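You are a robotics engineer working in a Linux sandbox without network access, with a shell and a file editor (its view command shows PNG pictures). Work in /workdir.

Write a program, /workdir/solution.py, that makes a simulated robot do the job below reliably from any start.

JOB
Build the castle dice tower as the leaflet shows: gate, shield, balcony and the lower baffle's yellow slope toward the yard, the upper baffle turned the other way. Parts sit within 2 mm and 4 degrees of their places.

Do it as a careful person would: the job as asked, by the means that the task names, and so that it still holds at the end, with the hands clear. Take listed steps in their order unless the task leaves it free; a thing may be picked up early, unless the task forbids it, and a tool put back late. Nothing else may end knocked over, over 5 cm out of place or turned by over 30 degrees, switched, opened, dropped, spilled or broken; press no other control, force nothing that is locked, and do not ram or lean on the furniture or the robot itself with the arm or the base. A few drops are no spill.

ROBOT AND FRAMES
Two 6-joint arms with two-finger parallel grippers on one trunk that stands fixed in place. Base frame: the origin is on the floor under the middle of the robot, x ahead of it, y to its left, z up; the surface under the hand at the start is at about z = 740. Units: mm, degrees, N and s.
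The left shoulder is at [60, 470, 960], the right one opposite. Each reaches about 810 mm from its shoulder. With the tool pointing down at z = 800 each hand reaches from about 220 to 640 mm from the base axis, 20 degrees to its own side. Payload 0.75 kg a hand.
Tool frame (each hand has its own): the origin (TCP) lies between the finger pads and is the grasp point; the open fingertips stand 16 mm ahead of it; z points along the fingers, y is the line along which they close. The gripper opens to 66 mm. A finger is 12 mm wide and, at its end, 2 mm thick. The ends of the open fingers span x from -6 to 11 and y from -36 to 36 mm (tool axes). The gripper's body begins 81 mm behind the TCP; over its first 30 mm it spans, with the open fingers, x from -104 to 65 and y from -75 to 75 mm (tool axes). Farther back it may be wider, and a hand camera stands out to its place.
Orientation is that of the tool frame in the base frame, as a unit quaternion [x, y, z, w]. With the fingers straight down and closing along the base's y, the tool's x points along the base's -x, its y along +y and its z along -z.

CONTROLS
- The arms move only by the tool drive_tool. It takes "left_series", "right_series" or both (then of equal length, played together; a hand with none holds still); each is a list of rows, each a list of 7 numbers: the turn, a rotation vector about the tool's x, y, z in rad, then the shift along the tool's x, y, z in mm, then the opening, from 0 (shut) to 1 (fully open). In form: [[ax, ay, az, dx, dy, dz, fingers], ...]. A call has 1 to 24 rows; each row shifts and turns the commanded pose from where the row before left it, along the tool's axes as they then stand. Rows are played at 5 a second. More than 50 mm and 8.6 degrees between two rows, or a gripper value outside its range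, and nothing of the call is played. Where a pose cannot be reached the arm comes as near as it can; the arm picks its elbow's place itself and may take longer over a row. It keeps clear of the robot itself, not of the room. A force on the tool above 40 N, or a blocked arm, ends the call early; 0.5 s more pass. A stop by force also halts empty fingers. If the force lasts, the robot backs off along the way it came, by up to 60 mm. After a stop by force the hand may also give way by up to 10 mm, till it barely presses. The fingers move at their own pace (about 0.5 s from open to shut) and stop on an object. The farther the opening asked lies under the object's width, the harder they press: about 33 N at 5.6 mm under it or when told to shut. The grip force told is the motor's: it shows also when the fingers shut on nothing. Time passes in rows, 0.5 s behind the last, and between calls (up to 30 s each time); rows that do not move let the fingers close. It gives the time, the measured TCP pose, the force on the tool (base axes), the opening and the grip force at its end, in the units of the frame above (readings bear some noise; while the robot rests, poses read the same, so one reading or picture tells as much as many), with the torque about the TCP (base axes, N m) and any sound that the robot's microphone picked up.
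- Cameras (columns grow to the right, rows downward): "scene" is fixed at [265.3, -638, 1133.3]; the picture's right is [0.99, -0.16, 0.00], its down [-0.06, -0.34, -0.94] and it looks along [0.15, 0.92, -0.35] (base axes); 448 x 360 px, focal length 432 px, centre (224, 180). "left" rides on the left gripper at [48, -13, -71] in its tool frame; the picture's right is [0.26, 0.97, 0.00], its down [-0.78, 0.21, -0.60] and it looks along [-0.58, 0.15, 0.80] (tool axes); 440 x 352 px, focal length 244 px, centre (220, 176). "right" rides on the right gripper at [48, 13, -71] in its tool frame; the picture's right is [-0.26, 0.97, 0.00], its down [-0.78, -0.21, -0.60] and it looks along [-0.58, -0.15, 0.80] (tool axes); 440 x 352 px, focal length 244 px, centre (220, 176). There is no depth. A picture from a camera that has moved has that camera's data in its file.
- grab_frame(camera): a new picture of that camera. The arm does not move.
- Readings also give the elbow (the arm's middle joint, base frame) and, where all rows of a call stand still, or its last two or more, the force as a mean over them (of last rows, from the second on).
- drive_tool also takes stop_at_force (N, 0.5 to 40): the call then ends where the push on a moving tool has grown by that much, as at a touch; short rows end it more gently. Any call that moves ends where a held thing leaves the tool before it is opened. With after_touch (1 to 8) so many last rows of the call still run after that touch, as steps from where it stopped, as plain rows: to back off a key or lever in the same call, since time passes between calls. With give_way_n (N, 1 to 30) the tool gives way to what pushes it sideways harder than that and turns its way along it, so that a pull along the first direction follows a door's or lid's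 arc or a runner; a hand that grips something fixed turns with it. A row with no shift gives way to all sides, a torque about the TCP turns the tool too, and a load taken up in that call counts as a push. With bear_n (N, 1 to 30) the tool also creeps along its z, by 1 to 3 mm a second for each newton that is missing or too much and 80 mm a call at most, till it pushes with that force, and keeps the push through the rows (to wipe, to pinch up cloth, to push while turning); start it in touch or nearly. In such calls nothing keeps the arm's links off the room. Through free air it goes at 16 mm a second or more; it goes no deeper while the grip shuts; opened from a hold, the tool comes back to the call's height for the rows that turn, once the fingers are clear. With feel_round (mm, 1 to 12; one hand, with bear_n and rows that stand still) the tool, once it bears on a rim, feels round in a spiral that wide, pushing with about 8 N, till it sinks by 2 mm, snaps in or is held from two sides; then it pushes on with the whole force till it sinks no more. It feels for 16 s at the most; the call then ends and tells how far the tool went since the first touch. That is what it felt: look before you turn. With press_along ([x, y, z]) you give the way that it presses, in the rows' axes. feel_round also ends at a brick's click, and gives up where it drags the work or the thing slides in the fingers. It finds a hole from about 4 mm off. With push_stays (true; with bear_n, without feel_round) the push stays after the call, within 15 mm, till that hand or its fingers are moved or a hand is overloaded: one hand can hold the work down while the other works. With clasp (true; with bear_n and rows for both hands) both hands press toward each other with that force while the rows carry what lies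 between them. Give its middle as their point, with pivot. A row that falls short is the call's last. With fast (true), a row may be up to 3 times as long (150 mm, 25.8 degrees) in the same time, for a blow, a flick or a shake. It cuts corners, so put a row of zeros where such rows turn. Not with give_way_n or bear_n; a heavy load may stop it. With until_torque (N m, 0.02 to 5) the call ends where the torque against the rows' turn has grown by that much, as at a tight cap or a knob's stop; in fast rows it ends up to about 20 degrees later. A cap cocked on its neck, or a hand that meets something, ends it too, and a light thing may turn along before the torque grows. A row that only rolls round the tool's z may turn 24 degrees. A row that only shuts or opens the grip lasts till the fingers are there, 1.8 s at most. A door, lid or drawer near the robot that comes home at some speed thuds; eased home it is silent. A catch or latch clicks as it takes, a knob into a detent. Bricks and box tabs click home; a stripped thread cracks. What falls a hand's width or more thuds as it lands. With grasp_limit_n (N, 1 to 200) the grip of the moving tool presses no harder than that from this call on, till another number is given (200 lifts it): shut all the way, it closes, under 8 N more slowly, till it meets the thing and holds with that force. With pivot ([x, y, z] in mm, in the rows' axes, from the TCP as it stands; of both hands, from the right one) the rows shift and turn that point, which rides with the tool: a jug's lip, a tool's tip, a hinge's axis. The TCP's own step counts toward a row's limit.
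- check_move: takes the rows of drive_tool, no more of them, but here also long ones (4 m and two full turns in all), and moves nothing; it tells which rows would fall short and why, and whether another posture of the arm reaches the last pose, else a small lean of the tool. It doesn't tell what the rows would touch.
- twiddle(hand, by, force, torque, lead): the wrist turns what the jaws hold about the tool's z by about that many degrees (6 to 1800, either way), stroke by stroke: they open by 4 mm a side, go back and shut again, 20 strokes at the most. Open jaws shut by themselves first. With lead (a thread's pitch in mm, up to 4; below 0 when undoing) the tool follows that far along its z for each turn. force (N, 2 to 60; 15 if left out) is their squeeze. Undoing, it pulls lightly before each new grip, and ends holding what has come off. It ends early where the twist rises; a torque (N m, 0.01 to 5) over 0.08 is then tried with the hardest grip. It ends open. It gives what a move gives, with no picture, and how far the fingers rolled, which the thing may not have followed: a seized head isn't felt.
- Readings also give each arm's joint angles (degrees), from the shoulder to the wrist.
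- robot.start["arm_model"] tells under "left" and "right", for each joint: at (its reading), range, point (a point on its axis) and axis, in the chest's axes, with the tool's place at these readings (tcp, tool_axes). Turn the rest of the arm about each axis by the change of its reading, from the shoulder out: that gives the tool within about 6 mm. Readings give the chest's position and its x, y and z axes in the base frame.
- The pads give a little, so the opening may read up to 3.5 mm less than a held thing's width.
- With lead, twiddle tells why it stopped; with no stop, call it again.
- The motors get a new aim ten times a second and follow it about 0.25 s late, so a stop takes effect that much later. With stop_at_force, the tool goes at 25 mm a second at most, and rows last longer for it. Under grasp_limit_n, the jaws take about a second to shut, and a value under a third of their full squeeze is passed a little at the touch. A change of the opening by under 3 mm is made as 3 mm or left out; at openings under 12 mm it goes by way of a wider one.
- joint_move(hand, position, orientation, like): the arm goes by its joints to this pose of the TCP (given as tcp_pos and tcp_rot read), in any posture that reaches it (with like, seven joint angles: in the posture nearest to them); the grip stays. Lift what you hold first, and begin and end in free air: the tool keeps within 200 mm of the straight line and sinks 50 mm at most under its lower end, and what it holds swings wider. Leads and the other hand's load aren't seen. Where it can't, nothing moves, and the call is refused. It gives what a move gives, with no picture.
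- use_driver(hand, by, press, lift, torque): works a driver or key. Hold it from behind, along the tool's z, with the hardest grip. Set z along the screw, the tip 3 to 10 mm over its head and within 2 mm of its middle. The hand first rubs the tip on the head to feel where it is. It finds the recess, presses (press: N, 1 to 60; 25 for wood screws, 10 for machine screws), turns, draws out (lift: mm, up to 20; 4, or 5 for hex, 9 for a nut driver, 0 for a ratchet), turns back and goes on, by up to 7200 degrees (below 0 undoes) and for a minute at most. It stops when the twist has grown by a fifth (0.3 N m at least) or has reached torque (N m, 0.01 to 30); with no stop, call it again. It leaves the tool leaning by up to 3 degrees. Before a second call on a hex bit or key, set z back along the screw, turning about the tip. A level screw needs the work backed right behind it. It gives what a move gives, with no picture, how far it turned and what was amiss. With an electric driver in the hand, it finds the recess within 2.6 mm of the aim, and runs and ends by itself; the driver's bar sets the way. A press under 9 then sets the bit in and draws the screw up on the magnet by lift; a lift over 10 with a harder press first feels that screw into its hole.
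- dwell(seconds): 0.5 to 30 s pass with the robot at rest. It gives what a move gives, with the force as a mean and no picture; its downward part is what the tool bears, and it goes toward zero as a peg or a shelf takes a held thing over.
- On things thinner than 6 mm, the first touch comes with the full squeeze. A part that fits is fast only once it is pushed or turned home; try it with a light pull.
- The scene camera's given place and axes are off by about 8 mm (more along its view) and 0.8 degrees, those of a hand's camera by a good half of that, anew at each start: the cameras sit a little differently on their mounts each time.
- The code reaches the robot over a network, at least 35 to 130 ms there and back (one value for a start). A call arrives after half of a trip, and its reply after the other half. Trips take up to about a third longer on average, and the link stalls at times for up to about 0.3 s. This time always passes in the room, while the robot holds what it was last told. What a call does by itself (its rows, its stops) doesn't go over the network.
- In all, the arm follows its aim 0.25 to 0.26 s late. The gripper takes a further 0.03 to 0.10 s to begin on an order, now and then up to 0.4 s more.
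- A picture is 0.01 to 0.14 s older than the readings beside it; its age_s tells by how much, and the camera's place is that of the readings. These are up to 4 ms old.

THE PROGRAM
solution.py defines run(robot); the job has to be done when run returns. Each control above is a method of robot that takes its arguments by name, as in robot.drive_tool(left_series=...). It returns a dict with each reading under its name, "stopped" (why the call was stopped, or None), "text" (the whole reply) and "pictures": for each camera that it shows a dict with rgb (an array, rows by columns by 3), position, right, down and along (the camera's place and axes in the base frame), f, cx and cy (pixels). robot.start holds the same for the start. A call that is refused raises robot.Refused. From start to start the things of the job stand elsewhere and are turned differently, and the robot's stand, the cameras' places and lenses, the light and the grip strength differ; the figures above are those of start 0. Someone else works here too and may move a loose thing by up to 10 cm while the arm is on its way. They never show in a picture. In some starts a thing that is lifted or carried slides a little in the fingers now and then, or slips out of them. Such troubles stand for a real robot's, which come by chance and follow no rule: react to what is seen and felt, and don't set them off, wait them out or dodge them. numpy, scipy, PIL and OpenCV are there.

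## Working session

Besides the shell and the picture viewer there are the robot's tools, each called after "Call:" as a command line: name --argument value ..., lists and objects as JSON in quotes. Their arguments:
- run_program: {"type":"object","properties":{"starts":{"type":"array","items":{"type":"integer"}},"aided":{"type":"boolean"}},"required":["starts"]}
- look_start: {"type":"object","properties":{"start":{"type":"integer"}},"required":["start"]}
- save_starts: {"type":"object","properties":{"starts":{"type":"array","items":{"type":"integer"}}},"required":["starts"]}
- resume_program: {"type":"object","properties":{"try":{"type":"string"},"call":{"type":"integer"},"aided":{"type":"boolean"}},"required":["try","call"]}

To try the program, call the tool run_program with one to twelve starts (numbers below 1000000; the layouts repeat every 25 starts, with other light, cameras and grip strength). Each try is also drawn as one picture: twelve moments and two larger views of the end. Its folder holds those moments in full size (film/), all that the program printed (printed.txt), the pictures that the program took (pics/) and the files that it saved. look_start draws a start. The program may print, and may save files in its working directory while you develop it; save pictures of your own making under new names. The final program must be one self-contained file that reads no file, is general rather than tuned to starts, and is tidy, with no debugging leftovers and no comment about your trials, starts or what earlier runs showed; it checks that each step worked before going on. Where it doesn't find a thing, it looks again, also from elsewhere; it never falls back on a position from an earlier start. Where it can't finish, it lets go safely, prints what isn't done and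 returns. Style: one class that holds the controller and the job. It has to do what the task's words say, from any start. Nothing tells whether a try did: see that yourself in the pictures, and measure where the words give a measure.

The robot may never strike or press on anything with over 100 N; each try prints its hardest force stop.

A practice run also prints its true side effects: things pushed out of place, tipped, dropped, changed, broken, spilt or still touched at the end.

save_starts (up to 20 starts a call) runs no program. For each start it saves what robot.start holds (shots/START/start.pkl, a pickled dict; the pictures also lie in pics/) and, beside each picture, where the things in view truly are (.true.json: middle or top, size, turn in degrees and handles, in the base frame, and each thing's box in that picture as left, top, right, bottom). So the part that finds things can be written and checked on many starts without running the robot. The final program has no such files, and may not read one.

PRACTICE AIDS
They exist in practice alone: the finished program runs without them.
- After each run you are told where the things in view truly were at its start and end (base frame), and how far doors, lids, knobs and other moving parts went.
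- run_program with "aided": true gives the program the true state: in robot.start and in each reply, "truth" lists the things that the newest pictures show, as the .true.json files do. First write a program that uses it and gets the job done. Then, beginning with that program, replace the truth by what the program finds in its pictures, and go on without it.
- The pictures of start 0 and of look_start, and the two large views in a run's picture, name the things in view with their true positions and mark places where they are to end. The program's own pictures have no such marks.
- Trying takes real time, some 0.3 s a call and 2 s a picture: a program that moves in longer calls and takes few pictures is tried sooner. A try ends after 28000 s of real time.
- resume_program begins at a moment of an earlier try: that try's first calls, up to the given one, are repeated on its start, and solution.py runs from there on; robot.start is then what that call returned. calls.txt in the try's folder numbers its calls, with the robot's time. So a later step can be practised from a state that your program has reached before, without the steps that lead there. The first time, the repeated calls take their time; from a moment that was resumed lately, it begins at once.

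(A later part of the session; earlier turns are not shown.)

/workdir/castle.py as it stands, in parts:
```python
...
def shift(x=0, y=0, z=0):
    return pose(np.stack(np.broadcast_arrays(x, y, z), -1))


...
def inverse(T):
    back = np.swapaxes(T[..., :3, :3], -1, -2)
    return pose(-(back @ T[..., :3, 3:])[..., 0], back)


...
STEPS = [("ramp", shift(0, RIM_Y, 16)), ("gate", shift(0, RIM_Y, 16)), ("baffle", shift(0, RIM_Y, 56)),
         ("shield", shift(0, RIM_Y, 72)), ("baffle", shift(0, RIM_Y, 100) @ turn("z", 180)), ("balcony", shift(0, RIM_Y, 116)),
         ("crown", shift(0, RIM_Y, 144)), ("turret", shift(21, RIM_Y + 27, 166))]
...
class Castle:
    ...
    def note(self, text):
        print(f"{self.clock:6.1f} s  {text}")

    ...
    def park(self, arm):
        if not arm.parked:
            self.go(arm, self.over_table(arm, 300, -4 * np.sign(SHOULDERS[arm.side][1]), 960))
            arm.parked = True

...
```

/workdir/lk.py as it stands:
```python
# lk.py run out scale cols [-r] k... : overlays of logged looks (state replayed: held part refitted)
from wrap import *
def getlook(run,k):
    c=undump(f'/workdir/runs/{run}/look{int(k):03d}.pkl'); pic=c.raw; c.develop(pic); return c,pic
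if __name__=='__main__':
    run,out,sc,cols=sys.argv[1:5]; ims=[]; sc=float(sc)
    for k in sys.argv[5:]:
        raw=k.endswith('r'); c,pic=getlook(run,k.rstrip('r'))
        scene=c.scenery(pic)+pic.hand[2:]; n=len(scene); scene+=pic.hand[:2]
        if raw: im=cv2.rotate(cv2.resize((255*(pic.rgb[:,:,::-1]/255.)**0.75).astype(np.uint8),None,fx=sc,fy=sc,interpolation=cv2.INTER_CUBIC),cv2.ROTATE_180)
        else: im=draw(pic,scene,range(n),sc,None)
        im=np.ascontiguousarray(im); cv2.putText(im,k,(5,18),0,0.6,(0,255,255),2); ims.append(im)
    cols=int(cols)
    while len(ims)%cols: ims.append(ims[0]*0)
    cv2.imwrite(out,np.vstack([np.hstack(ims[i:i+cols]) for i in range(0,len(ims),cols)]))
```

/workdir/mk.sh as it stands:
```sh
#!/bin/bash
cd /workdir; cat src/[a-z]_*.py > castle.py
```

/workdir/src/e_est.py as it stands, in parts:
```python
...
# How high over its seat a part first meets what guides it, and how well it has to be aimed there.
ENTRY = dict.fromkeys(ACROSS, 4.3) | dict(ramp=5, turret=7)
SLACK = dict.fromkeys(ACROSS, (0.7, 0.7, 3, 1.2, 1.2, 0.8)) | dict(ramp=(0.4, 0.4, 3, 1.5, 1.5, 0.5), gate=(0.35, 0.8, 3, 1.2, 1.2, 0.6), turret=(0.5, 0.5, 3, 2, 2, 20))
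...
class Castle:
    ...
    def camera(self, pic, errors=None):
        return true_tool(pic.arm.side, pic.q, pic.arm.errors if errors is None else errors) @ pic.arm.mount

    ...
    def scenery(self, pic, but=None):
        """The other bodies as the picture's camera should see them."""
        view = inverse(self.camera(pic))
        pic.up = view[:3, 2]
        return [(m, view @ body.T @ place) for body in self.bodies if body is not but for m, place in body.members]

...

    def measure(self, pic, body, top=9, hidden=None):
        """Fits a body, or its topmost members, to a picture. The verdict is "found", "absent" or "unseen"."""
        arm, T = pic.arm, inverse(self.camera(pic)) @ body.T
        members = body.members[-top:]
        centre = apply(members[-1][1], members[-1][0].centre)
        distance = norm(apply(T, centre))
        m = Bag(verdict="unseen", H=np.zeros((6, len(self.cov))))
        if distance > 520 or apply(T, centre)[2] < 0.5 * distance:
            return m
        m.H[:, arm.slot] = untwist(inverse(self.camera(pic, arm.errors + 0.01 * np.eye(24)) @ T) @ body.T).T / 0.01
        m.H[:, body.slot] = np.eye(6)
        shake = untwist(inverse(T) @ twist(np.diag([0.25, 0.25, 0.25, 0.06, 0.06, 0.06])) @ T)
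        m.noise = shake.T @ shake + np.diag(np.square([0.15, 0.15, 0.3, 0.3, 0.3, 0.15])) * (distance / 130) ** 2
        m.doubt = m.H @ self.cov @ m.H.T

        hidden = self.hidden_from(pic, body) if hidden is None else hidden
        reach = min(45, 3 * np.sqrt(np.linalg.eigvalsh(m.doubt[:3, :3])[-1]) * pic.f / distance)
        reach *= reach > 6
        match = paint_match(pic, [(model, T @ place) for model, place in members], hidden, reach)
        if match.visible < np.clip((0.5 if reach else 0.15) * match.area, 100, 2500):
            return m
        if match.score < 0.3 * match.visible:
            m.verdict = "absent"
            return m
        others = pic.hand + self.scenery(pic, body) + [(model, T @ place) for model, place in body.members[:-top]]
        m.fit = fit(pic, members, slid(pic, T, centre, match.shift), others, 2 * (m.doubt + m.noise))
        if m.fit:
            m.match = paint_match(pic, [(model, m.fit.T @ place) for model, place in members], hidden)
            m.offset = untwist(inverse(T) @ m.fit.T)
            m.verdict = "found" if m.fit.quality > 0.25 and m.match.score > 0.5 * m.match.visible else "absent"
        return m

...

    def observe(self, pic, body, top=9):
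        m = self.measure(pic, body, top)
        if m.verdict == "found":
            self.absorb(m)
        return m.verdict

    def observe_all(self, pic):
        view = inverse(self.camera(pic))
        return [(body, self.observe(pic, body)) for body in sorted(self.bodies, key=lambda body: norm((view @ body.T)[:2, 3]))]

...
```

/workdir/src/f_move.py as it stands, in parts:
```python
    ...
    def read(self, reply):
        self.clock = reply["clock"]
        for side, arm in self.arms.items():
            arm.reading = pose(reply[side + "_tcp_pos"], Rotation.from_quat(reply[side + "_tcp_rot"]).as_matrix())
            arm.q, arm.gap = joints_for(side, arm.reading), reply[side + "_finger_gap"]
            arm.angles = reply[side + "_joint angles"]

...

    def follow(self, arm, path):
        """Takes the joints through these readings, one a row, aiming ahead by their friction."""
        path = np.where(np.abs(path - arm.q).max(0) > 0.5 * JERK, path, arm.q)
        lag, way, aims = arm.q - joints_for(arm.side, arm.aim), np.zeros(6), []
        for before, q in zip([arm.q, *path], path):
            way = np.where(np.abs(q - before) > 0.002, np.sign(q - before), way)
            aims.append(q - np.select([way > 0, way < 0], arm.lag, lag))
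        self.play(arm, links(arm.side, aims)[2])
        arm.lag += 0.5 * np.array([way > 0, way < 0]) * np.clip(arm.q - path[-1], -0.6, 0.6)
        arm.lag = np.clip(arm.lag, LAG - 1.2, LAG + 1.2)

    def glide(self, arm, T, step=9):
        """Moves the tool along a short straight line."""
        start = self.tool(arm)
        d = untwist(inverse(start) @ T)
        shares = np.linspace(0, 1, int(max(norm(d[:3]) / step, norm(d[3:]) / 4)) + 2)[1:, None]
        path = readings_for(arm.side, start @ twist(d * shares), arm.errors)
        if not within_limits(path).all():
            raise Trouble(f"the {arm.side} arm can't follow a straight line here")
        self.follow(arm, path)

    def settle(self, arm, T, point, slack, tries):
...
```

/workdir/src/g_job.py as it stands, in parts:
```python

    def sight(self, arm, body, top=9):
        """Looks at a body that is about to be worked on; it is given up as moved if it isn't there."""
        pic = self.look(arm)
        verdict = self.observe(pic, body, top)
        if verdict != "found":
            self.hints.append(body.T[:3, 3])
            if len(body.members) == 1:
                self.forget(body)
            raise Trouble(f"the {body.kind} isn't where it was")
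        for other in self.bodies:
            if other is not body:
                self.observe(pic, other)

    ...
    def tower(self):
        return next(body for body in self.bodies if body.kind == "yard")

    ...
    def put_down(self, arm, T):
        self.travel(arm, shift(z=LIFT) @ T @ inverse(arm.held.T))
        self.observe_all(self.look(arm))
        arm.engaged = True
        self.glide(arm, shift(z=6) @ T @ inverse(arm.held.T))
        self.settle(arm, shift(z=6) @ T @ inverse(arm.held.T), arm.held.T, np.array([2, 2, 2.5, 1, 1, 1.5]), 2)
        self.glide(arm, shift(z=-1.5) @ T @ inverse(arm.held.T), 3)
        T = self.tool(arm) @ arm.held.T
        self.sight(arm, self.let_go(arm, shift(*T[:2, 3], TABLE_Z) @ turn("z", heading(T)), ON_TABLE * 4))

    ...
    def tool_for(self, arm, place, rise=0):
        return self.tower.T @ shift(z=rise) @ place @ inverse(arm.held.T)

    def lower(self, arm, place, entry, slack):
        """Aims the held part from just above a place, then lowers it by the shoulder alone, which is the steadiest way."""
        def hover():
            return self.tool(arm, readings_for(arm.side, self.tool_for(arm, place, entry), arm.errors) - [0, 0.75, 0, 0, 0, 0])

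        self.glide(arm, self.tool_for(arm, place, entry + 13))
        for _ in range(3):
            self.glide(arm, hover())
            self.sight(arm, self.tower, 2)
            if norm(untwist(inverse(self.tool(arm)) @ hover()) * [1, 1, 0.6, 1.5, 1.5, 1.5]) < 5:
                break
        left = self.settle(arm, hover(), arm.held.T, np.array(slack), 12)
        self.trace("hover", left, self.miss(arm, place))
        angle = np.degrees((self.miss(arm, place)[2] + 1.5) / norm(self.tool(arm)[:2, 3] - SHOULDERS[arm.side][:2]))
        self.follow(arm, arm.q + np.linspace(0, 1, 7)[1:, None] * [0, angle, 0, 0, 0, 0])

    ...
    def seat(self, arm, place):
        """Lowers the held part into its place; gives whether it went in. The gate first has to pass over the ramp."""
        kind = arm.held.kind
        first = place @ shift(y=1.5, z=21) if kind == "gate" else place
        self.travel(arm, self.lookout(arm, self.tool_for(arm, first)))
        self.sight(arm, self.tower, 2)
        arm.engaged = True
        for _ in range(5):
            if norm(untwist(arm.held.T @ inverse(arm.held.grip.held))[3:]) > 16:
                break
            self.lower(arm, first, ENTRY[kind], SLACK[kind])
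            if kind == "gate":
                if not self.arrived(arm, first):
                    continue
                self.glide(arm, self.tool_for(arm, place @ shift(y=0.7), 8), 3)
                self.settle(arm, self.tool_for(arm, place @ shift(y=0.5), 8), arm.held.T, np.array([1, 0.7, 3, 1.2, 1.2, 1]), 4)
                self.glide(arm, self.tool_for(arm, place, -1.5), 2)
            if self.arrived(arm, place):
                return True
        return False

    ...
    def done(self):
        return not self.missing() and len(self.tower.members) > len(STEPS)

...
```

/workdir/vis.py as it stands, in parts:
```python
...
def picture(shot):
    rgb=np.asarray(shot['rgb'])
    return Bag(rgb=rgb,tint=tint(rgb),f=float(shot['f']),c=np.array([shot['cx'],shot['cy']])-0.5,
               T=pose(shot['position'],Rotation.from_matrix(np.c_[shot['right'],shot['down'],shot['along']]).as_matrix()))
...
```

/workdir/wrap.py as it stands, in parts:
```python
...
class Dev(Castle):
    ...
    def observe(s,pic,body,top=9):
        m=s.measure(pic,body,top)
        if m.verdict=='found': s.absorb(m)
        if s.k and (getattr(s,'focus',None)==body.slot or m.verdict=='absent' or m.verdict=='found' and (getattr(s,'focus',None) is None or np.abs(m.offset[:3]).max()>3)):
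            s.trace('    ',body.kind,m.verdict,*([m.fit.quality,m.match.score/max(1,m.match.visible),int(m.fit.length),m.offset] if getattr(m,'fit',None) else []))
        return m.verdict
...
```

View /workdir/tmp/a.png

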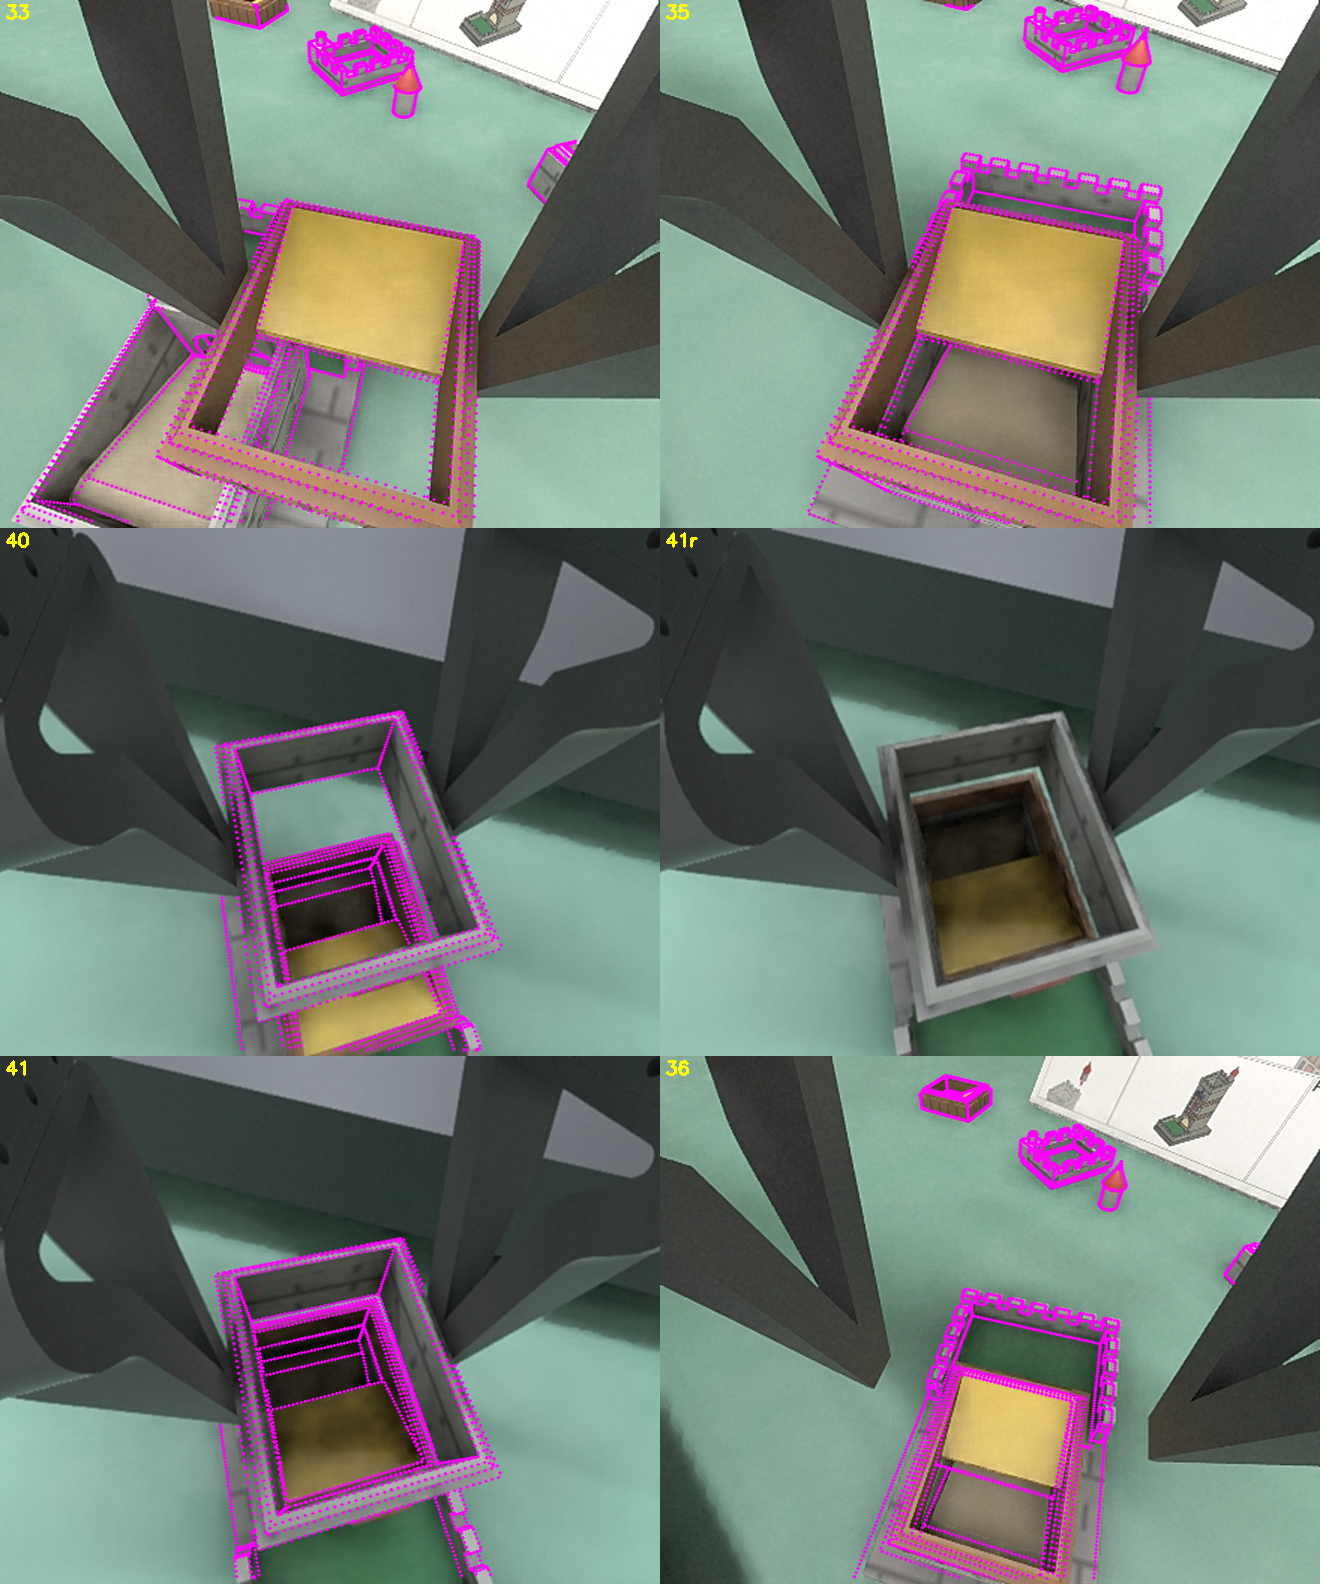

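```bash
cd /workdir && python - <<'E'
s=open('src/e_est.py').read()
s=s.replace('''    def measure(self, pic, body, top=9, hidden=None):
        """Fits a body, or its topmost members, to a picture. The verdict is "found", "absent" or "unseen"."""
        arm, T = pic.arm, inverse(self.camera(pic)) @ body.T
        members = body.members[-top:]
''','''    def measure(self, pic, body, hidden=None):
        """Fits a body to a picture. The verdict is "found", "absent" or "unseen"."""
        arm, members, T = pic.arm, body.members, inverse(self.camera(pic)) @ body.T
        least_paint = 0.5 if len(members) == 1 else 0.25  # the tower's inside is too dark to show its paints
''')
s=s.replace("if match.score < 0.3 * match.visible:\n            m.verdict","if match.score < 0.6 * least_paint * match.visible:\n            m.verdict")
s=s.replace('''        others = pic.hand + self.scenery(pic, body) + [(model, T @ place) for model, place in body.members[:-top]]
''','''        others = pic.hand + self.scenery(pic, body)
''')
s=s.replace("m.match.score > 0.5 * m.match.visible else","m.match.score > least_paint * m.match.visible else")
s=s.replace('''    def observe(self, pic, body, top=9):
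        m = self.measure(pic, body, top)''','''    def observe(self, pic, body):
        m = self.measure(pic, body)''')
s=s.replace("dict(ramp=5, turret=7)","dict(ramp=5.3, gate=5, turret=7)")
open('src/e_est.py','w').write(s)
s=open('src/g_job.py').read()
s=s.replace("def sight(self, arm, body, top=9)","def sight(self, arm, body)").replace("self.observe(pic, body, top)","self.observe(pic, body)").replace("self.tower, 2)","self.tower)")
s=s.replace("* [0, angle, 0, 0, 0, 0])","* [0, angle, 0, 0, 0, 0], free=False)")
s=s.replace("first = place @ shift(y=1.5, z=21) if","first = self.tower.members[-1][1] @ shift(y=1.5, z=21) if")
s=s.replace("self.glide(arm, self.tool_for(arm, place, -1.5), 2)","self.glide(arm, self.tool_for(arm, place, -1.5), 2, free=False)")
s=s.replace("self.glide(arm, shift(z=-1.5) @ T @ inverse(arm.held.T), 3)","self.glide(arm, shift(z=-1.5) @ T @ inverse(arm.held.T), 3, free=False)")
open('src/g_job.py','w').write(s)
s=open('src/f_move.py').read()
s=s.replace('''    def follow(self, arm, path):
        """Takes the joints through these readings, one a row, aiming ahead by their friction."""''','''    def follow(self, arm, path, free=True):
        """Takes the joints through these readings, one a row, aiming ahead by their friction, which free moves teach."""''')
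s=s.replace("arm.lag += 0.5 * np.array","arm.lag += 0.5 * free * np.array")
s=s.replace("def glide(self, arm, T, step=9):","def glide(self, arm, T, step=9, free=True):").replace("        self.follow(arm, path)\n","        self.follow(arm, path, free)\n")
open('src/f_move.py','w').write(s)
s=open('wrap.py').read()
s=s.replace(",top=9","").replace("body,top)","body)")
open('wrap.py','w').write(s)
E
./mk.sh; echo '{"actions":14,"troubles":2,"resume":"/workdir/runs/015_start0/ck0164.pkl"}' > cfg.json; tail -3 runs/015_start0/calls.txt
```

```text
205 285.9 s drive_tool
206 286.7 s drive_tool
207 286.8 s grab_frame
```

Call:
resume_program --try "015_start0" --call 164 --aided true

```text
start 0: the program ran to its end; ended at 423 s after 157 calls; force stops 0; side effects: none; picture: runs/016_start0/film.png
truly, at the start (base frame, mm): castle courtyard middle [342.0, 100.0, 754.0], turned 135.0 degrees; beige ramp middle [249.0, 256.0, 755.0], turned 52.0 degrees; gate storey middle [396.0, 261.0, 762.0], turned 37.0 degrees; baffle floor middle [483.0, 280.0, 750.0], turned 2.0 degrees; shield storey middle [535.0, -51.0, 756.0], turned 153.0 degrees; baffle floor middle [574.0, 348.0, 750.0], turned 16.0 degrees; balcony storey middle [377.0, -77.0, 756.0], turned -26.0 degrees; battlements middle [560.0, 172.0, 755.0], turned 74.0 degrees; red roofed turret middle [537.0, 104.0, 758.0], turned -86.0 degrees; leaflet middle [737.0, 79.0, 873.0], turned -91.0 degrees
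truly, at the end (base frame, mm): castle courtyard middle [319.0, 19.0, 754.0], turned 120.0 degrees; gate storey middle [291.0, 4.0, 778.0], turned 120.0 degrees; baffle floor middle [291.0, 3.0, 806.0], turned 120.0 degrees; shield storey middle [291.0, 3.0, 828.0], turned 120.0 degrees; baffle floor middle [291.0, 3.0, 850.0], turned -60.0 degrees; balcony storey middle [295.0, 5.0, 872.0], turned 120.0 degrees; battlements middle [291.0, 2.0, 899.0], turned 120.0 degrees; red roofed turret middle [258.0, 8.0, 924.0], turned -109.0 degrees
calls 321 real 340 members [9]
```

```bash
cd /workdir && cut -c1-150 runs/016_start0/log.txt | grep -v "look\|settle"
```

```text
[164 220s 1r] found baffle(576,342,15;5030) crown(561,166,73;437) turret(538,97,-4;933) shield(535,-57,152;142) yard(317,14,119;inf) balcony(390,-240,
[164 220s 1r] putting the shield on with the right hand
  [167 230s]      shield found 0.57 0.94 2036 [ 3.29  1.97  0.67 -0.32 -0.24 -0.24]
  [172 235s]      shield found 0.51 0.93 2175 [-0.04 -0.22  0.36 -0.11 -0.22 -0.1 ]
  [180 252s]      yard found 0.42 0.62 2665 [ 0.83  0.63 -0.45 -0.02  0.12 -0.28]
  [183 254s]      yard found 0.49 0.41 2627 [ 0.17  0.48 -0.66  0.29 -0.22 -0.14]
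  [185 256s] hover 0.66 [ 1.56 -1.46 11.66 -0.99 -0.39  0.1 ]
  [186 258s] down [-0.75 -0.19  0.94 -0.39  0.54  0.39]
  [187 258s]      yard found 0.46 0.36 2062 [ 0.14 -0.22  0.25 -0.35 -0.67  0.12]
  [187 258s] seen [-0.73  0.16  0.8   0.19  1.01  0.26]
  [190 262s]      yard found 0.48 0.42 1608 [ 0.4  -0.1   0.36 -0.16 -0.9  -0.1 ]
  [190 262s]      shield found 0.54 0.81 2067 [-0.46 -0.1   0.07 -0.08  0.37  0.24]
  [190 262s] placed found [-0.67 -0.05  0.07 -0.08  0.35  0.3 ]
[190 262s 61r] putting the baffle on with the left hand
  [194 274s]      baffle found 0.55 0.84 2415 [ 0.28 -0.96  1.44 -0.39 -0.26  0.1 ]
  [203 282s]      baffle found 0.53 0.84 2612 [-0.24 -0.35  0.05 -0.11 -0.11 -0.09]
  [209 290s]      yard found 0.6 0.84 1514 [ 0.06 -0.76 -0.26 -0.21 -0.35  0.21]
  [212 293s]      yard found 0.55 0.82 1347 [-0.37 -0.13  1.18 -0.57 -0.14  0.08]
  [216 297s] hover 1.19 [ 2.51  0.02 13.54  0.39 -1.19 -0.08]
  [217 299s] down [ 2.23  0.2   5.26  0.39 -0.71  0.04]
  [218 299s]      yard found 0.51 0.81 1186 [-0.44  0.3   0.47 -0.37  0.04  0.01]
  [218 299s] seen [ 1.86  0.57  5.27  0.34 -0.79 -0.03]
  [221 301s]      yard found 0.54 0.82 1369 [ 0.49  0.03  1.16 -0.25 -0.09  0.03]
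  [221 301s] hover 0.9 [ 1.85  0.39 11.27 -0.38 -1.06 -0.11]
  [222 304s] down [-1.04  0.29 -0.11 -0.32  0.11 -0.1 ]
  [223 304s]      yard found 0.49 0.74 1210 [-1.01  1.41  0.05  0.94  0.5  -0.5 ]
  [223 304s] seen [-1.45  1.24 -0.11 -0.21  0.03  0.23]
  [226 308s]      yard found 0.56 0.67 1525 [ 0.98 -1.1  -0.98  0.14 -0.59  0.05]
  [226 308s]      baffle found 0.56 0.82 2273 [ 0.18  0.88  0.33  1.53 -0.03  0.03]
  [226 308s] placed found [ 1.   -0.13  0.32  1.49 -0.03 -0.01]
[226 308s 139r] putting the balcony on with the right hand
  [229 316s]      balcony found 0.56 0.95 2219 [ 0.15 -0.18  0.25 -0.09 -0.04  0.02]
  [233 320s]      balcony found 0.51 0.95 2384 [ 0.14 -0.26 -0.22 -0.12 -0.24  0.08]
  [239 328s]      yard found 0.48 0.74 2815 [ 0.87 -1.13  0.46 -0.04 -0.18 -0.02]
  [242 330s]      yard found 0.45 0.65 2897 [ 0.22 -0.27 -0.46  0.24 -0.1   0.02]
  [254 340s] hover 1.67 [ 0.12 -0.47  7.07  0.23 -1.18 -0.04]
  [255 342s] down [-0.95  0.18  0.3   0.43 -0.88 -0.26]
  [256 342s]      yard found 0.49 0.69 2393 [-0.99 -0.25  0.25  0.04  0.23 -0.05]
  [256 342s] seen [-0.23  0.39  0.34  0.34 -0.82 -0.25]
  [259 346s]      yard found 0.4 0.66 2499 [ 0.39 -0.04  0.03  0.01  0.18  0.23]
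  [259 346s]      balcony found 0.5 0.88 2176 [ 0.24  0.24 -0.49 -0.01 -0.17 -0.17]
  [259 346s] placed found [-0.06  0.26 -0.46 -0.01 -0.17 -0.36]
[259 346s 197r] putting the crown on with the left hand
  [263 358s]      crown found 0.55 0.96 2308 [-0.32 -0.07  1.05  0.02  0.39  0.14]
  [270 364s]      crown found 0.51 0.94 2827 [ 0.01  0.14  0.24  0.05  0.47 -0.01]
  [276 372s]      yard found 0.48 0.71 3873 [-0.09 -0.21  0.94  0.33 -0.17 -0.15]
  [279 375s]      yard found 0.49 0.44 2959 [ 0.77 -0.45 -0.18  0.1  -0.4  -0.22]
  [282 378s] hover 1.04 [-0.42  0.28  9.56 -0.64  0.69  0.36]
  [283 380s] down [-0.52  0.45  0.36 -0.5  -0.16 -0.1 ]
  [284 380s]      yard found 0.44 0.43 2067 [ 0.08 -0.53  0.48 -0.18 -0.21  0.12]
  [284 380s] seen [-0.59  0.59  0.62 -1.18  0.02 -0.25]
  [287 385s]      yard found 0.52 0.47 1812 [ 0.65 -1.09  1.51 -0.52 -0.65 -0.07]
  [287 385s]      crown found 0.54 0.94 2036 [-0.88  0.63 -0.82  1.03  1.07 -0.5 ]
  [287 385s] placed found [-1.21  1.23 -0.78  0.99  1.03 -0.44]
[287 385s 261r] putting the turret on with the left hand
  [291 392s]      turret found 0.49 0.92 356 [-0.66  0.26 -0.33  0.13  0.07 -0.23]
  [294 394s]      turret found 0.52 0.92 493 [-0.74  0.76  0.33  0.01 -0.02  0.85]
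  [300 402s]      yard found 0.5 0.82 3199 [-0.67  0.51  0.34 -0.13  0.2   0.09]
  [303 405s]      yard found 0.48 0.88 3445 [-0.05  0.86 -0.47 -0.12  0.17  0.03]
  [304 406s] hover 1.01 [ 0.89 -0.16 15.41 -0.3  -1.22  0.12]
  [305 408s] down [ 1.5  -1.43  7.65  0.03 -0.75  0.19]
  [306 408s]      yard found 0.49 0.89 3488 [ 0.55  0.01 -0.18 -0.19 -0.4   0.22]
  [306 408s] seen [ 1.57 -1.34  7.87  0.03 -0.82  0.02]
  [309 410s]      yard found 0.47 0.88 3284 [ 0.18  0.09  0.1  -0.16 -0.19  0.03]
  [316 416s] hover 1.39 [-0.09  0.12 13.28 -0.38 -0.51 -0.37]
  [317 418s] down [-0.4  -0.33 -0.44  0.39  0.66 -0.14]
  [318 418s]      yard found 0.49 0.9 3972 [ 0.07  0.21  0.01 -0.13  0.1   0.17]
  [318 418s] seen [-0.18 -0.05 -0.41  0.44  0.41 -0.27]
  [321 423s]      yard found 0.54 0.85 3654 [ 0.6   0.06 -0.98 -0.05 -0.16 -0.06]
  [321 423s]      turret found 0.58 0.93 294 [ 0.03  0.39 -1.91  0.49  0.96 -0.07]
  [321 423s] placed found [ 0.39  0.14 -1.44  0.33  0.66  0.01]
[321 423s 340r] end
```

View /workdir/runs/016_start0/film.png

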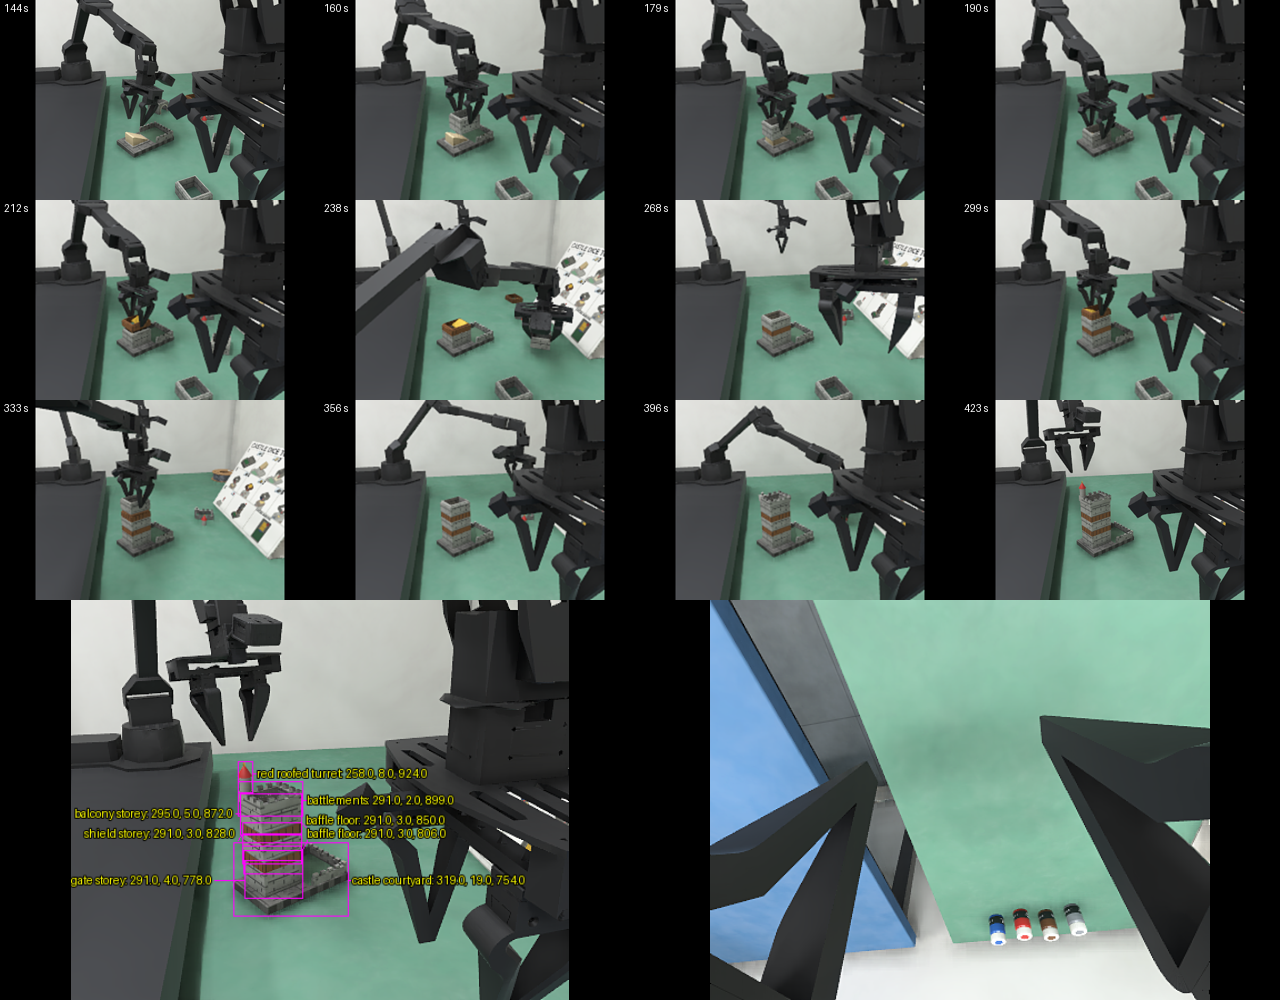

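```bash
cd /workdir && cat >> src/g_job.py <<'E'

    def attempt(self, action):
        try:
            action()
            return True
        except (Trouble, self.robot.Refused) as trouble:
            self.note(str(trouble))
            return False

    def work(self):
        troubles = 0
        for _ in range(80):
            if self.done() or troubles >= 20:
                break
            troubles += not self.attempt(self.advance if self.backdrop is not None else self.begin)
        self.finish()

    def finish(self):
        if not any(self.attempt(self.recover) for _ in range(3)):
            self.note("a hand isn't clear")
        for arm in self.arms.values():
            self.attempt(lambda: self.park(arm))
        built = max([len(body.members) - 1 for body in self.bodies], default=0)
        print("Not done: " + ", ".join(kind for kind, _ in STEPS[built:]) if built < len(STEPS) else "The tower is built.")


def run(robot):
    Castle(robot).work()
E
./mk.sh; echo '{"actions":40,"troubles":6,"resume":""}' > cfg.json
cat > sm.sh <<'E'
#!/bin/bash
# summary of runs: sm.sh 017
for d in /workdir/runs/$1_start*; do echo "== $d"; grep -v "^  \|found" $d/log.txt | sed 's/ with the / /; s/ hand$//; s/putting the /+/; s/moving the /mv /; s/ on / /' | awk '{printf "%s | ", $0} END {print ""}' | sed 's/\[\([0-9]*\) [0-9]*s [0-9]*r\]/\1/g' | cut -c1-1500; done
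E
chmod +x sm.sh
```

```text
(no output)
```

Call:
run_program --starts '[1,2,3,4,5,6]' --aided true

```text
start 1: the program ran to its end; ended at 221 s after 152 calls; force stops 0; side effects: none; picture: runs/017_start1/film.png
truly, at the start (base frame, mm): castle courtyard middle [556.0, 75.0, 754.0], turned 100.0 degrees; beige ramp middle [378.0, 162.0, 755.0], turned 161.0 degrees; gate storey middle [379.0, 315.0, 762.0], turned 161.0 degrees; baffle floor middle [403.0, -18.0, 750.0], turned -65.0 degrees; shield storey middle [294.0, 45.0, 756.0], turned 171.0 degrees; baffle floor middle [481.0, 272.0, 750.0], turned -175.0 degrees; balcony storey middle [474.0, -225.0, 756.0], turned 147.0 degrees; battlements middle [599.0, 240.0, 755.0], turned -39.0 degrees; red roofed turret middle [493.0, -29.0, 758.0], turned -90.0 degrees
truly, at the end (base frame, mm): castle courtyard middle [556.0, 75.0, 754.0], turned 100.0 degrees; beige ramp middle [378.0, 162.0, 755.0], turned 161.0 degrees; gate storey middle [379.0, 315.0, 762.0], turned 161.0 degrees; baffle floor middle [403.0, -18.0, 750.0], turned -65.0 degrees; shield storey middle [449.0, 457.0, 756.0], turned 1.0 degrees; baffle floor middle [481.0, 272.0, 750.0], turned -175.0 degrees; balcony storey middle [474.0, -225.0, 756.0], turned 147.0 degrees; battlements middle [599.0, 240.0, 755.0], turned -39.0 degrees; leaflet middle [818.0, 31.0, 873.0], turned -90.0 degrees
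calls 152 real 276 members []

start 2: the program ran to its end; ended at 329 s after 224 calls; force stops 0; side effects: none; picture: runs/017_start2/film.png
truly, at the start (base frame, mm): castle courtyard middle [480.0, 55.0, 754.0], turned 70.0 degrees; beige ramp middle [600.0, 255.0, 755.0], turned -43.0 degrees; gate storey middle [462.0, 241.0, 762.0], turned 37.0 degrees; baffle floor middle [631.0, 91.0, 750.0], turned 166.0 degrees; shield storey middle [299.0, -49.0, 756.0], turned 16.0 degrees; baffle floor middle [747.0, 347.0, 750.0], turned 10.0 degrees; balcony storey middle [473.0, -105.0, 756.0], turned 169.0 degrees; battlements middle [616.0, -72.0, 755.0], turned -151.0 degrees; red roofed turret middle [660.0, -210.0, 758.0], turned -23.0 degrees
truly, at the end (base frame, mm): castle courtyard middle [291.0, 33.0, 754.0], turned 179.0 degrees; beige ramp middle [291.0, 0.0, 771.0], turned -180.0 degrees; gate storey middle [462.0, 241.0, 762.0], turned 37.0 degrees; shield storey middle [393.0, -260.0, 756.0], turned 135.0 degrees; balcony storey middle [473.0, -105.0, 756.0], turned 169.0 degrees; battlements middle [476.0, -401.0, 755.0], turned 30.0 degrees; red roofed turret middle [473.0, -300.0, 758.0], turned 172.0 degrees
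calls 224 real 480 members [1]

start 3: the program ran to its end; ended at 72 s after 48 calls; force stops 0; side effects: keep court is still touched; picture: runs/017_start3/film.png
truly, at the start (base frame, mm): castle courtyard middle [402.0, 89.0, 754.0], turned -60.0 degrees; beige ramp middle [571.0, 122.0, 755.0], turned -114.0 degrees; gate storey middle [468.0, 265.0, 762.0], turned -49.0 degrees; baffle floor middle [610.0, -13.0, 750.0], turned -88.0 degrees; shield storey middle [503.0, -38.0, 756.0], turned 106.0 degrees; baffle floor middle [506.0, 362.0, 750.0], turned -65.0 degrees; balcony storey middle [378.0, -154.0, 756.0], turned 113.0 degrees; battlements middle [631.0, -209.0, 755.0], turned 180.0 degrees; red roofed turret middle [487.0, -189.0, 758.0], turned -50.0 degrees
truly, at the end (base frame, mm): castle courtyard middle [402.0, 91.0, 762.0], turned -61.0 degrees; beige ramp middle [571.0, 122.0, 755.0], turned -114.0 degrees; gate storey middle [468.0, 265.0, 762.0], turned -49.0 degrees; baffle floor middle [610.0, -13.0, 750.0], turned -88.0 degrees; shield storey middle [503.0, -38.0, 756.0], turned 106.0 degrees; balcony storey middle [378.0, -154.0, 756.0], turned 113.0 degrees; battlements middle [631.0, -209.0, 755.0], turned 180.0 degrees; red roofed turret middle [487.0, -189.0, 758.0], turned -50.0 degrees; leaflet middle [785.0, 65.0, 873.0], turned -81.0 degrees
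  File "/workdir/castle.py", line 1517, in done
    return not self.missing() and len(self.tower.members) > len(STEPS)
                                      ^^^^^^^^^^
  File "/workdir/castle.py", line 1205, in tower
    return next(body for body in self.bodies if body.kind == "yard")
StopIteration

calls 48 real 97 members []

start 4: the program ran to its end; ended at 649 s after 511 calls; force stops 0; side effects: none; picture: runs/017_start4/film.png
truly, at the start (base frame, mm): castle courtyard middle [356.0, 58.0, 754.0], turned 174.0 degrees; beige ramp middle [589.0, 313.0, 755.0], turned -98.0 degrees; gate storey middle [478.0, 212.0, 762.0], turned 88.0 degrees; baffle floor middle [449.0, -74.0, 750.0], turned 88.0 degrees; shield storey middle [407.0, -207.0, 756.0], turned 111.0 degrees; baffle floor middle [644.0, 237.0, 750.0], turned 88.0 degrees; balcony storey middle [598.0, -228.0, 756.0], turned 82.0 degrees; battlements middle [561.0, -56.0, 755.0], turned 163.0 degrees; red roofed turret middle [446.0, 30.0, 758.0], turned 38.0 degrees
truly, at the end (base frame, mm): castle courtyard middle [286.0, 31.0, 754.0], turned 180.0 degrees; gate storey middle [286.0, -2.0, 778.0], turned 180.0 degrees; baffle floor middle [286.0, -2.0, 806.0], turned 180.0 degrees; shield storey middle [285.0, -1.0, 828.0], turned 180.0 degrees; baffle floor middle [285.0, -2.0, 850.0], turned 0.0 degrees; balcony storey middle [285.0, 2.0, 872.0], turned -180.0 degrees; battlements middle [285.0, -2.0, 899.0], turned 180.0 degrees; red roofed turret middle [264.0, -28.0, 924.0], turned 25.0 degrees
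calls 511 real 1095 members [9]

start 5: the program ran to its end; ended at 317 s after 284 calls; force stops 0; side effects: keep baffle1 is still touched; picture: runs/017_start5/film.png
truly, at the start (base frame, mm): castle courtyard middle [561.0, 202.0, 754.0], turned -72.0 degrees; beige ramp middle [329.0, 141.0, 755.0], turned 69.0 degrees; gate storey middle [287.0, 242.0, 762.0], turned -134.0 degrees; baffle floor middle [487.0, 389.0, 750.0], turned 138.0 degrees; shield storey middle [422.0, -75.0, 756.0], turned -178.0 degrees; baffle floor middle [607.0, 410.0, 750.0], turned 126.0 degrees; balcony storey middle [506.0, -147.0, 756.0], turned 57.0 degrees; battlements middle [440.0, 24.0, 755.0], turned 7.0 degrees; red roofed turret middle [322.0, -101.0, 758.0], turned 145.0 degrees
truly, at the end (base frame, mm): castle courtyard middle [292.0, -32.0, 754.0], turned 1.0 degrees; beige ramp middle [291.0, 0.0, 771.0], turned 0.0 degrees; gate storey middle [292.0, 0.0, 778.0], turned 1.0 degrees; baffle floor middle [294.0, -6.0, 839.0], turned 1.0 degrees; shield storey middle [422.0, -75.0, 756.0], turned -178.0 degrees; baffle floor middle [607.0, 410.0, 750.0], turned 126.0 degrees; balcony storey middle [506.0, -147.0, 756.0], turned 57.0 degrees; battlements middle [440.0, 24.0, 755.0], turned 7.0 degrees; red roofed turret middle [394.0, -234.0, 758.0], turned -146.0 degrees
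calls 284 real 517 members [3]

start 6: the program ran to its end; ended at 68 s after 46 calls; force stops 0; side effects: keep baffle1 is still touched; picture: runs/017_start6/film.png
truly, at the start (base frame, mm): castle courtyard middle [494.0, -113.0, 754.0], turned 175.0 degrees; beige ramp middle [504.0, -258.0, 755.0], turned -62.0 degrees; gate storey middle [564.0, 226.0, 762.0], turned 51.0 degrees; baffle floor middle [339.0, 9.0, 750.0], turned 48.0 degrees; shield storey middle [306.0, -138.0, 756.0], turned -154.0 degrees; baffle floor middle [523.0, 77.0, 750.0], turned -37.0 degrees; balcony storey middle [439.0, -371.0, 756.0], turned 11.0 degrees; battlements middle [553.0, -354.0, 755.0], turned 11.0 degrees; red roofed turret middle [593.0, -72.0, 758.0], turned -77.0 degrees
truly, at the end (base frame, mm): castle courtyard middle [494.0, -113.0, 754.0], turned 175.0 degrees; beige ramp middle [504.0, -258.0, 755.0], turned -62.0 degrees; gate storey middle [564.0, 226.0, 762.0], turned 51.0 degrees; baffle floor middle [389.0, 237.0, 801.0], turned -90.0 degrees; shield storey middle [306.0, -138.0, 756.0], turned -154.0 degrees; baffle floor middle [523.0, 77.0, 750.0], turned -37.0 degrees; balcony storey middle [439.0, -371.0, 756.0], turned 11.0 degrees; battlements middle [553.0, -354.0, 755.0], turned 11.0 degrees; red roofed turret middle [593.0, -72.0, 758.0], turned -77.0 degrees
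calls 46 real 104 members [1]
```

```bash
cd /workdir; ./sm.sh 017
```

```text
== /workdir/runs/017_start1
32 mv shield left | 54 mv yard left | 65 TROUBLE the yard isn't where it was | 75 mv yard left | 84 TROUBLE the yard isn't where it was | 94 mv yard left | 101 TROUBLE the yard isn't where it was | 111 mv yard left | 117 TROUBLE the yard isn't where it was | 127 mv yard left | 136 TROUBLE the yard isn't where it was | 146 mv yard left | 152 TROUBLE the yard isn't where it was | 152 end | 
== /workdir/runs/017_start2
32 mv shield right | 48 mv yard left | 53 TROUBLE the yard isn't where it was | 58 mv yard left | 78 mv crown right | 99 mv baffle left | 120 mv turret right | 142 mv baffle left | 160 +ramp left | 190 TROUBLE the ramp doesn't sit right | 190 mv ramp left | 198 TROUBLE no proper grip the ramp | 199 mv ramp left | 208 TROUBLE no proper grip the ramp | 209 mv ramp left | 216 TROUBLE no proper grip the ramp | 217 mv ramp left | 224 TROUBLE no proper grip the ramp | 224 end | 
== /workdir/runs/017_start3
32 mv yard left | 48 TROUBLE out of the left arm's reach | Traceback (most recent call last): | StopIteration | 48 end | 
== /workdir/runs/017_start4
32 still looking for: balcony | 46 still looking for: balcony | 60 mv yard left | 80 mv crown right | 99 +ramp left | 140 +gate left | 196 TROUBLE the gate doesn't go in | 206 +gate left | 233 +baffle right | 253 +shield right | 274 +baffle left | 297 +balcony right | 321 TROUBLE the yard isn't where it was | 330 +balcony right | 351 TROUBLE the yard isn't where it was | 360 +balcony right | 376 TROUBLE the yard isn't where it was | 386 +balcony right | 401 TROUBLE the yard isn't where it was | 409 +balcony right | 445 +crown right | 480 +turret left | 511 end | 
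== /workdir/runs/017_start5
32 mv turret right | 35 TROUBLE the turret isn't where it was | 37 mv turret right | 59 mv yard left | 83 +ramp left | 135 +gate left | 204 TROUBLE the gate doesn't go in | 213 +gate left | 256 +baffle left | 283 TROUBLE the baffle doesn't go in | 284 TROUBLE no room to put the baffle down | 284 TROUBLE no room to put the baffle down | 284 TROUBLE no room to put the baffle down | 284 end | 
== /workdir/runs/017_start6
32 mv baffle left | 45 TROUBLE the left arm can't follow a straight line here | 46 TROUBLE no room to put the baffle down | 46 TROUBLE no room to put the baffle down | 46 TROUBLE no room to put the baffle down | 46 TROUBLE no room to put the baffle down | 46 TROUBLE no room to put the baffle down | 46 end | 
```

```bash
cd /workdir && sed -n '/moving the yard/,/TROUBLE/p' runs/017_start1/log.txt | head -22 | cut -c1-140; echo; sed -n '/moving the yard/,/TROUBLE/p' runs/017_start2/log.txt | head -9| cut -c1-140; echo; sed -n '/moving the yard/,/TROUBLE/p' runs/017_start3/log.txt | cut -c1-140; echo;  sed -n '/moving the baffle/,/TROUBLE/p' runs/017_start6/log.txt | cut -c1-140
```

```text
[54 78s 111r] moving the yard with the left hand
  [57 83s] look6
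  [57 83s]      yard found 0.49 0.92 2733 [ 2.18  0.2   2.42 -0.26  0.4  -0.16]
  [61 87s]   settle 3 [ 3.36  2.07  5.6  -0.71  0.56  0.15] > [ 1.87  1.13  2.87 -0.47  0.46  0.21] 1.02
  [64 90s]   settle 2 [-1.98 -1.59 -1.32  0.37 -0.36 -0.15] > [ 1.77  1.12  1.83 -0.26  0.28 -0.18] 1.1
  [65 90s] look7
  [65 90s]      yard unseen
[65 90s 123r] TROUBLE the yard isn't where it was
[75 105s 141r] moving the yard with the left hand
  [78 112s] look12
  [78 112s]      yard found 0.5 0.88 2715 [ 0.23  0.9   1.15 -0.07  0.46 -0.36]
  [79 113s]   settle 0 [-0.48 -0.43  0.04 -0.15  0.19 -0.1 ] > [-0.48 -0.43  0.04 -0.15  0.19 -0.1 ] 0.4
  [83 117s]   settle 3 [-3.57 -2.96 -3.19  0.64 -0.75 -0.1 ] > [ 0.58  0.6   0.55  0.17  0.48 -0.15] 0.6
  [84 117s] look13
  [84 117s]      yard unseen
[84 117s 155r] TROUBLE the yard isn't where it was
[94 132s 173r] moving the yard with the left hand
  [97 140s] look18
  [97 140s]      yard found 0.51 0.87 2723 [ 0.78  1.49  0.6   0.02  0.33 -0.42]
  [98 141s]   settle 0 [-0.42 -0.16 -1.26  0.   -0.12 -0.26] > [-0.42 -0.16 -1.26  0.   -0.12 -0.26] 0.42
  [100 143s]   settle 1 [ 2.12  1.22  1.87 -0.24  0.24 -0.12] > [ 0.85  1.01  1.67 -0.25  0.12 -0.24] 0.86
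  [101 143s] look19

[48 72s 120r] moving the yard with the left hand
  [53 87s] look6
  [53 87s]      yard absent
[53 87s 133r] TROUBLE the yard isn't where it was
[58 96s 144r] moving the yard with the left hand
  [60 98s] look9
  [60 98s]      yard found 0.64 0.9 2373 [ 0.36  0.32 -0.12 -0.14  0.13 -0.03]
  [63 102s]   settle 2 [ 1.43  0.63  4.18  0.01  0.64 -0.06] > [-0.54  0.48  2.    0.15  0.04 -0.28] 0.88
  [64 103s]   settle 0 [-0.15 -0.14  0.25  0.22 -0.1  -0.01] > [-0.15 -0.14  0.25  0.22 -0.1  -0.01] 0.29

[32 35s 64r] moving the yard with the left hand
  [36 61s] look1
  [36 61s]      yard found 0.55 0.93 3641 [-1.31 -0.06  0.57  0.25  0.08  0.31]
  [40 65s]   settle 3 [ 1.87 -1.36  2.84  0.04  0.76  0.28] > [ 2.47 -0.03  1.15  0.13  0.19 -0.31] 1.16
  [44 69s]   settle 3 [-0.52 -2.08 -0.   -0.12 -0.    0.11] > [ 1.55 -0.44  2.89 -0.15  0.17  0.29] 1.26
  [45 69s] look2
  [45 69s]      yard found 0.53 0.89 3028 [ 0.69 -0.51  0.51  0.43 -0.07 -0.23]
  [48 72s] look3 held 0.5 [-0.04  1.33  0.45  5.63 -0.15  0.17]
[48 72s 97r] TROUBLE out of the left arm's reach

[32 33s 58r] moving the baffle with the left hand
  [35 53s] look1
  [35 53s]      baffle found 0.44 0.83 2637 [ 1.02 -0.71  1.89 -0.44  0.13  0.16]
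  [35 53s]      ramp absent 0.47 0.46 288 [-0.14  1.18 -0.53 -0.13 -1.05 -0.39]
  [37 56s]   settle 1 [-2.75 -0.58 -0.61  0.43 -0.26 -0.34] > [-0.25  1.25  1.05 -0.03  0.52 -0.2 ] 0.89
  [38 57s]   settle 0 [ 1.58 -0.22  1.38 -0.16  0.26 -0.26] > [ 1.58 -0.22  1.38 -0.16  0.26 -0.26] 0.98
  [39 57s] look2
  [39 57s]      baffle found 0.43 0.83 2696 [ 0.65 -0.13  0.42  0.17 -0.37  0.32]
  [42 60s] look3 held 0.42 [-0.16  0.19 -1.52 -0.19  0.09 -0.13]
  [45 66s] look4 held 0.47 [-12.28   0.64   1.9    0.5   63.57   0.37]
[45 66s 100r] TROUBLE the left arm can't follow a straight line here
```

```bash
cd /workdir && python lk.py 017_start1 tmp/a1.png 1 2 6 7; python lk.py 017_start3 tmp/a2.png 1 2 2 3;  python lk.py 017_start6 tmp/a3.png 1 2 3 4; python -c "
import cv2,numpy as np
cv2.imwrite('tmp/a.png',np.vstack([cv2.imread(f'tmp/a{i}.png') for i in (1,2,3)]))"; cat runs/017_start6/calls.txt | sed -n 40,46p
```

```text
40 58.8 s drive_tool
41 59.9 s drive_tool
42 60.0 s grab_frame
43 61.0 s drive_tool
44 66.0 s drive_tool
45 66.0 s grab_frame
46 68.3 s drive_tool
```

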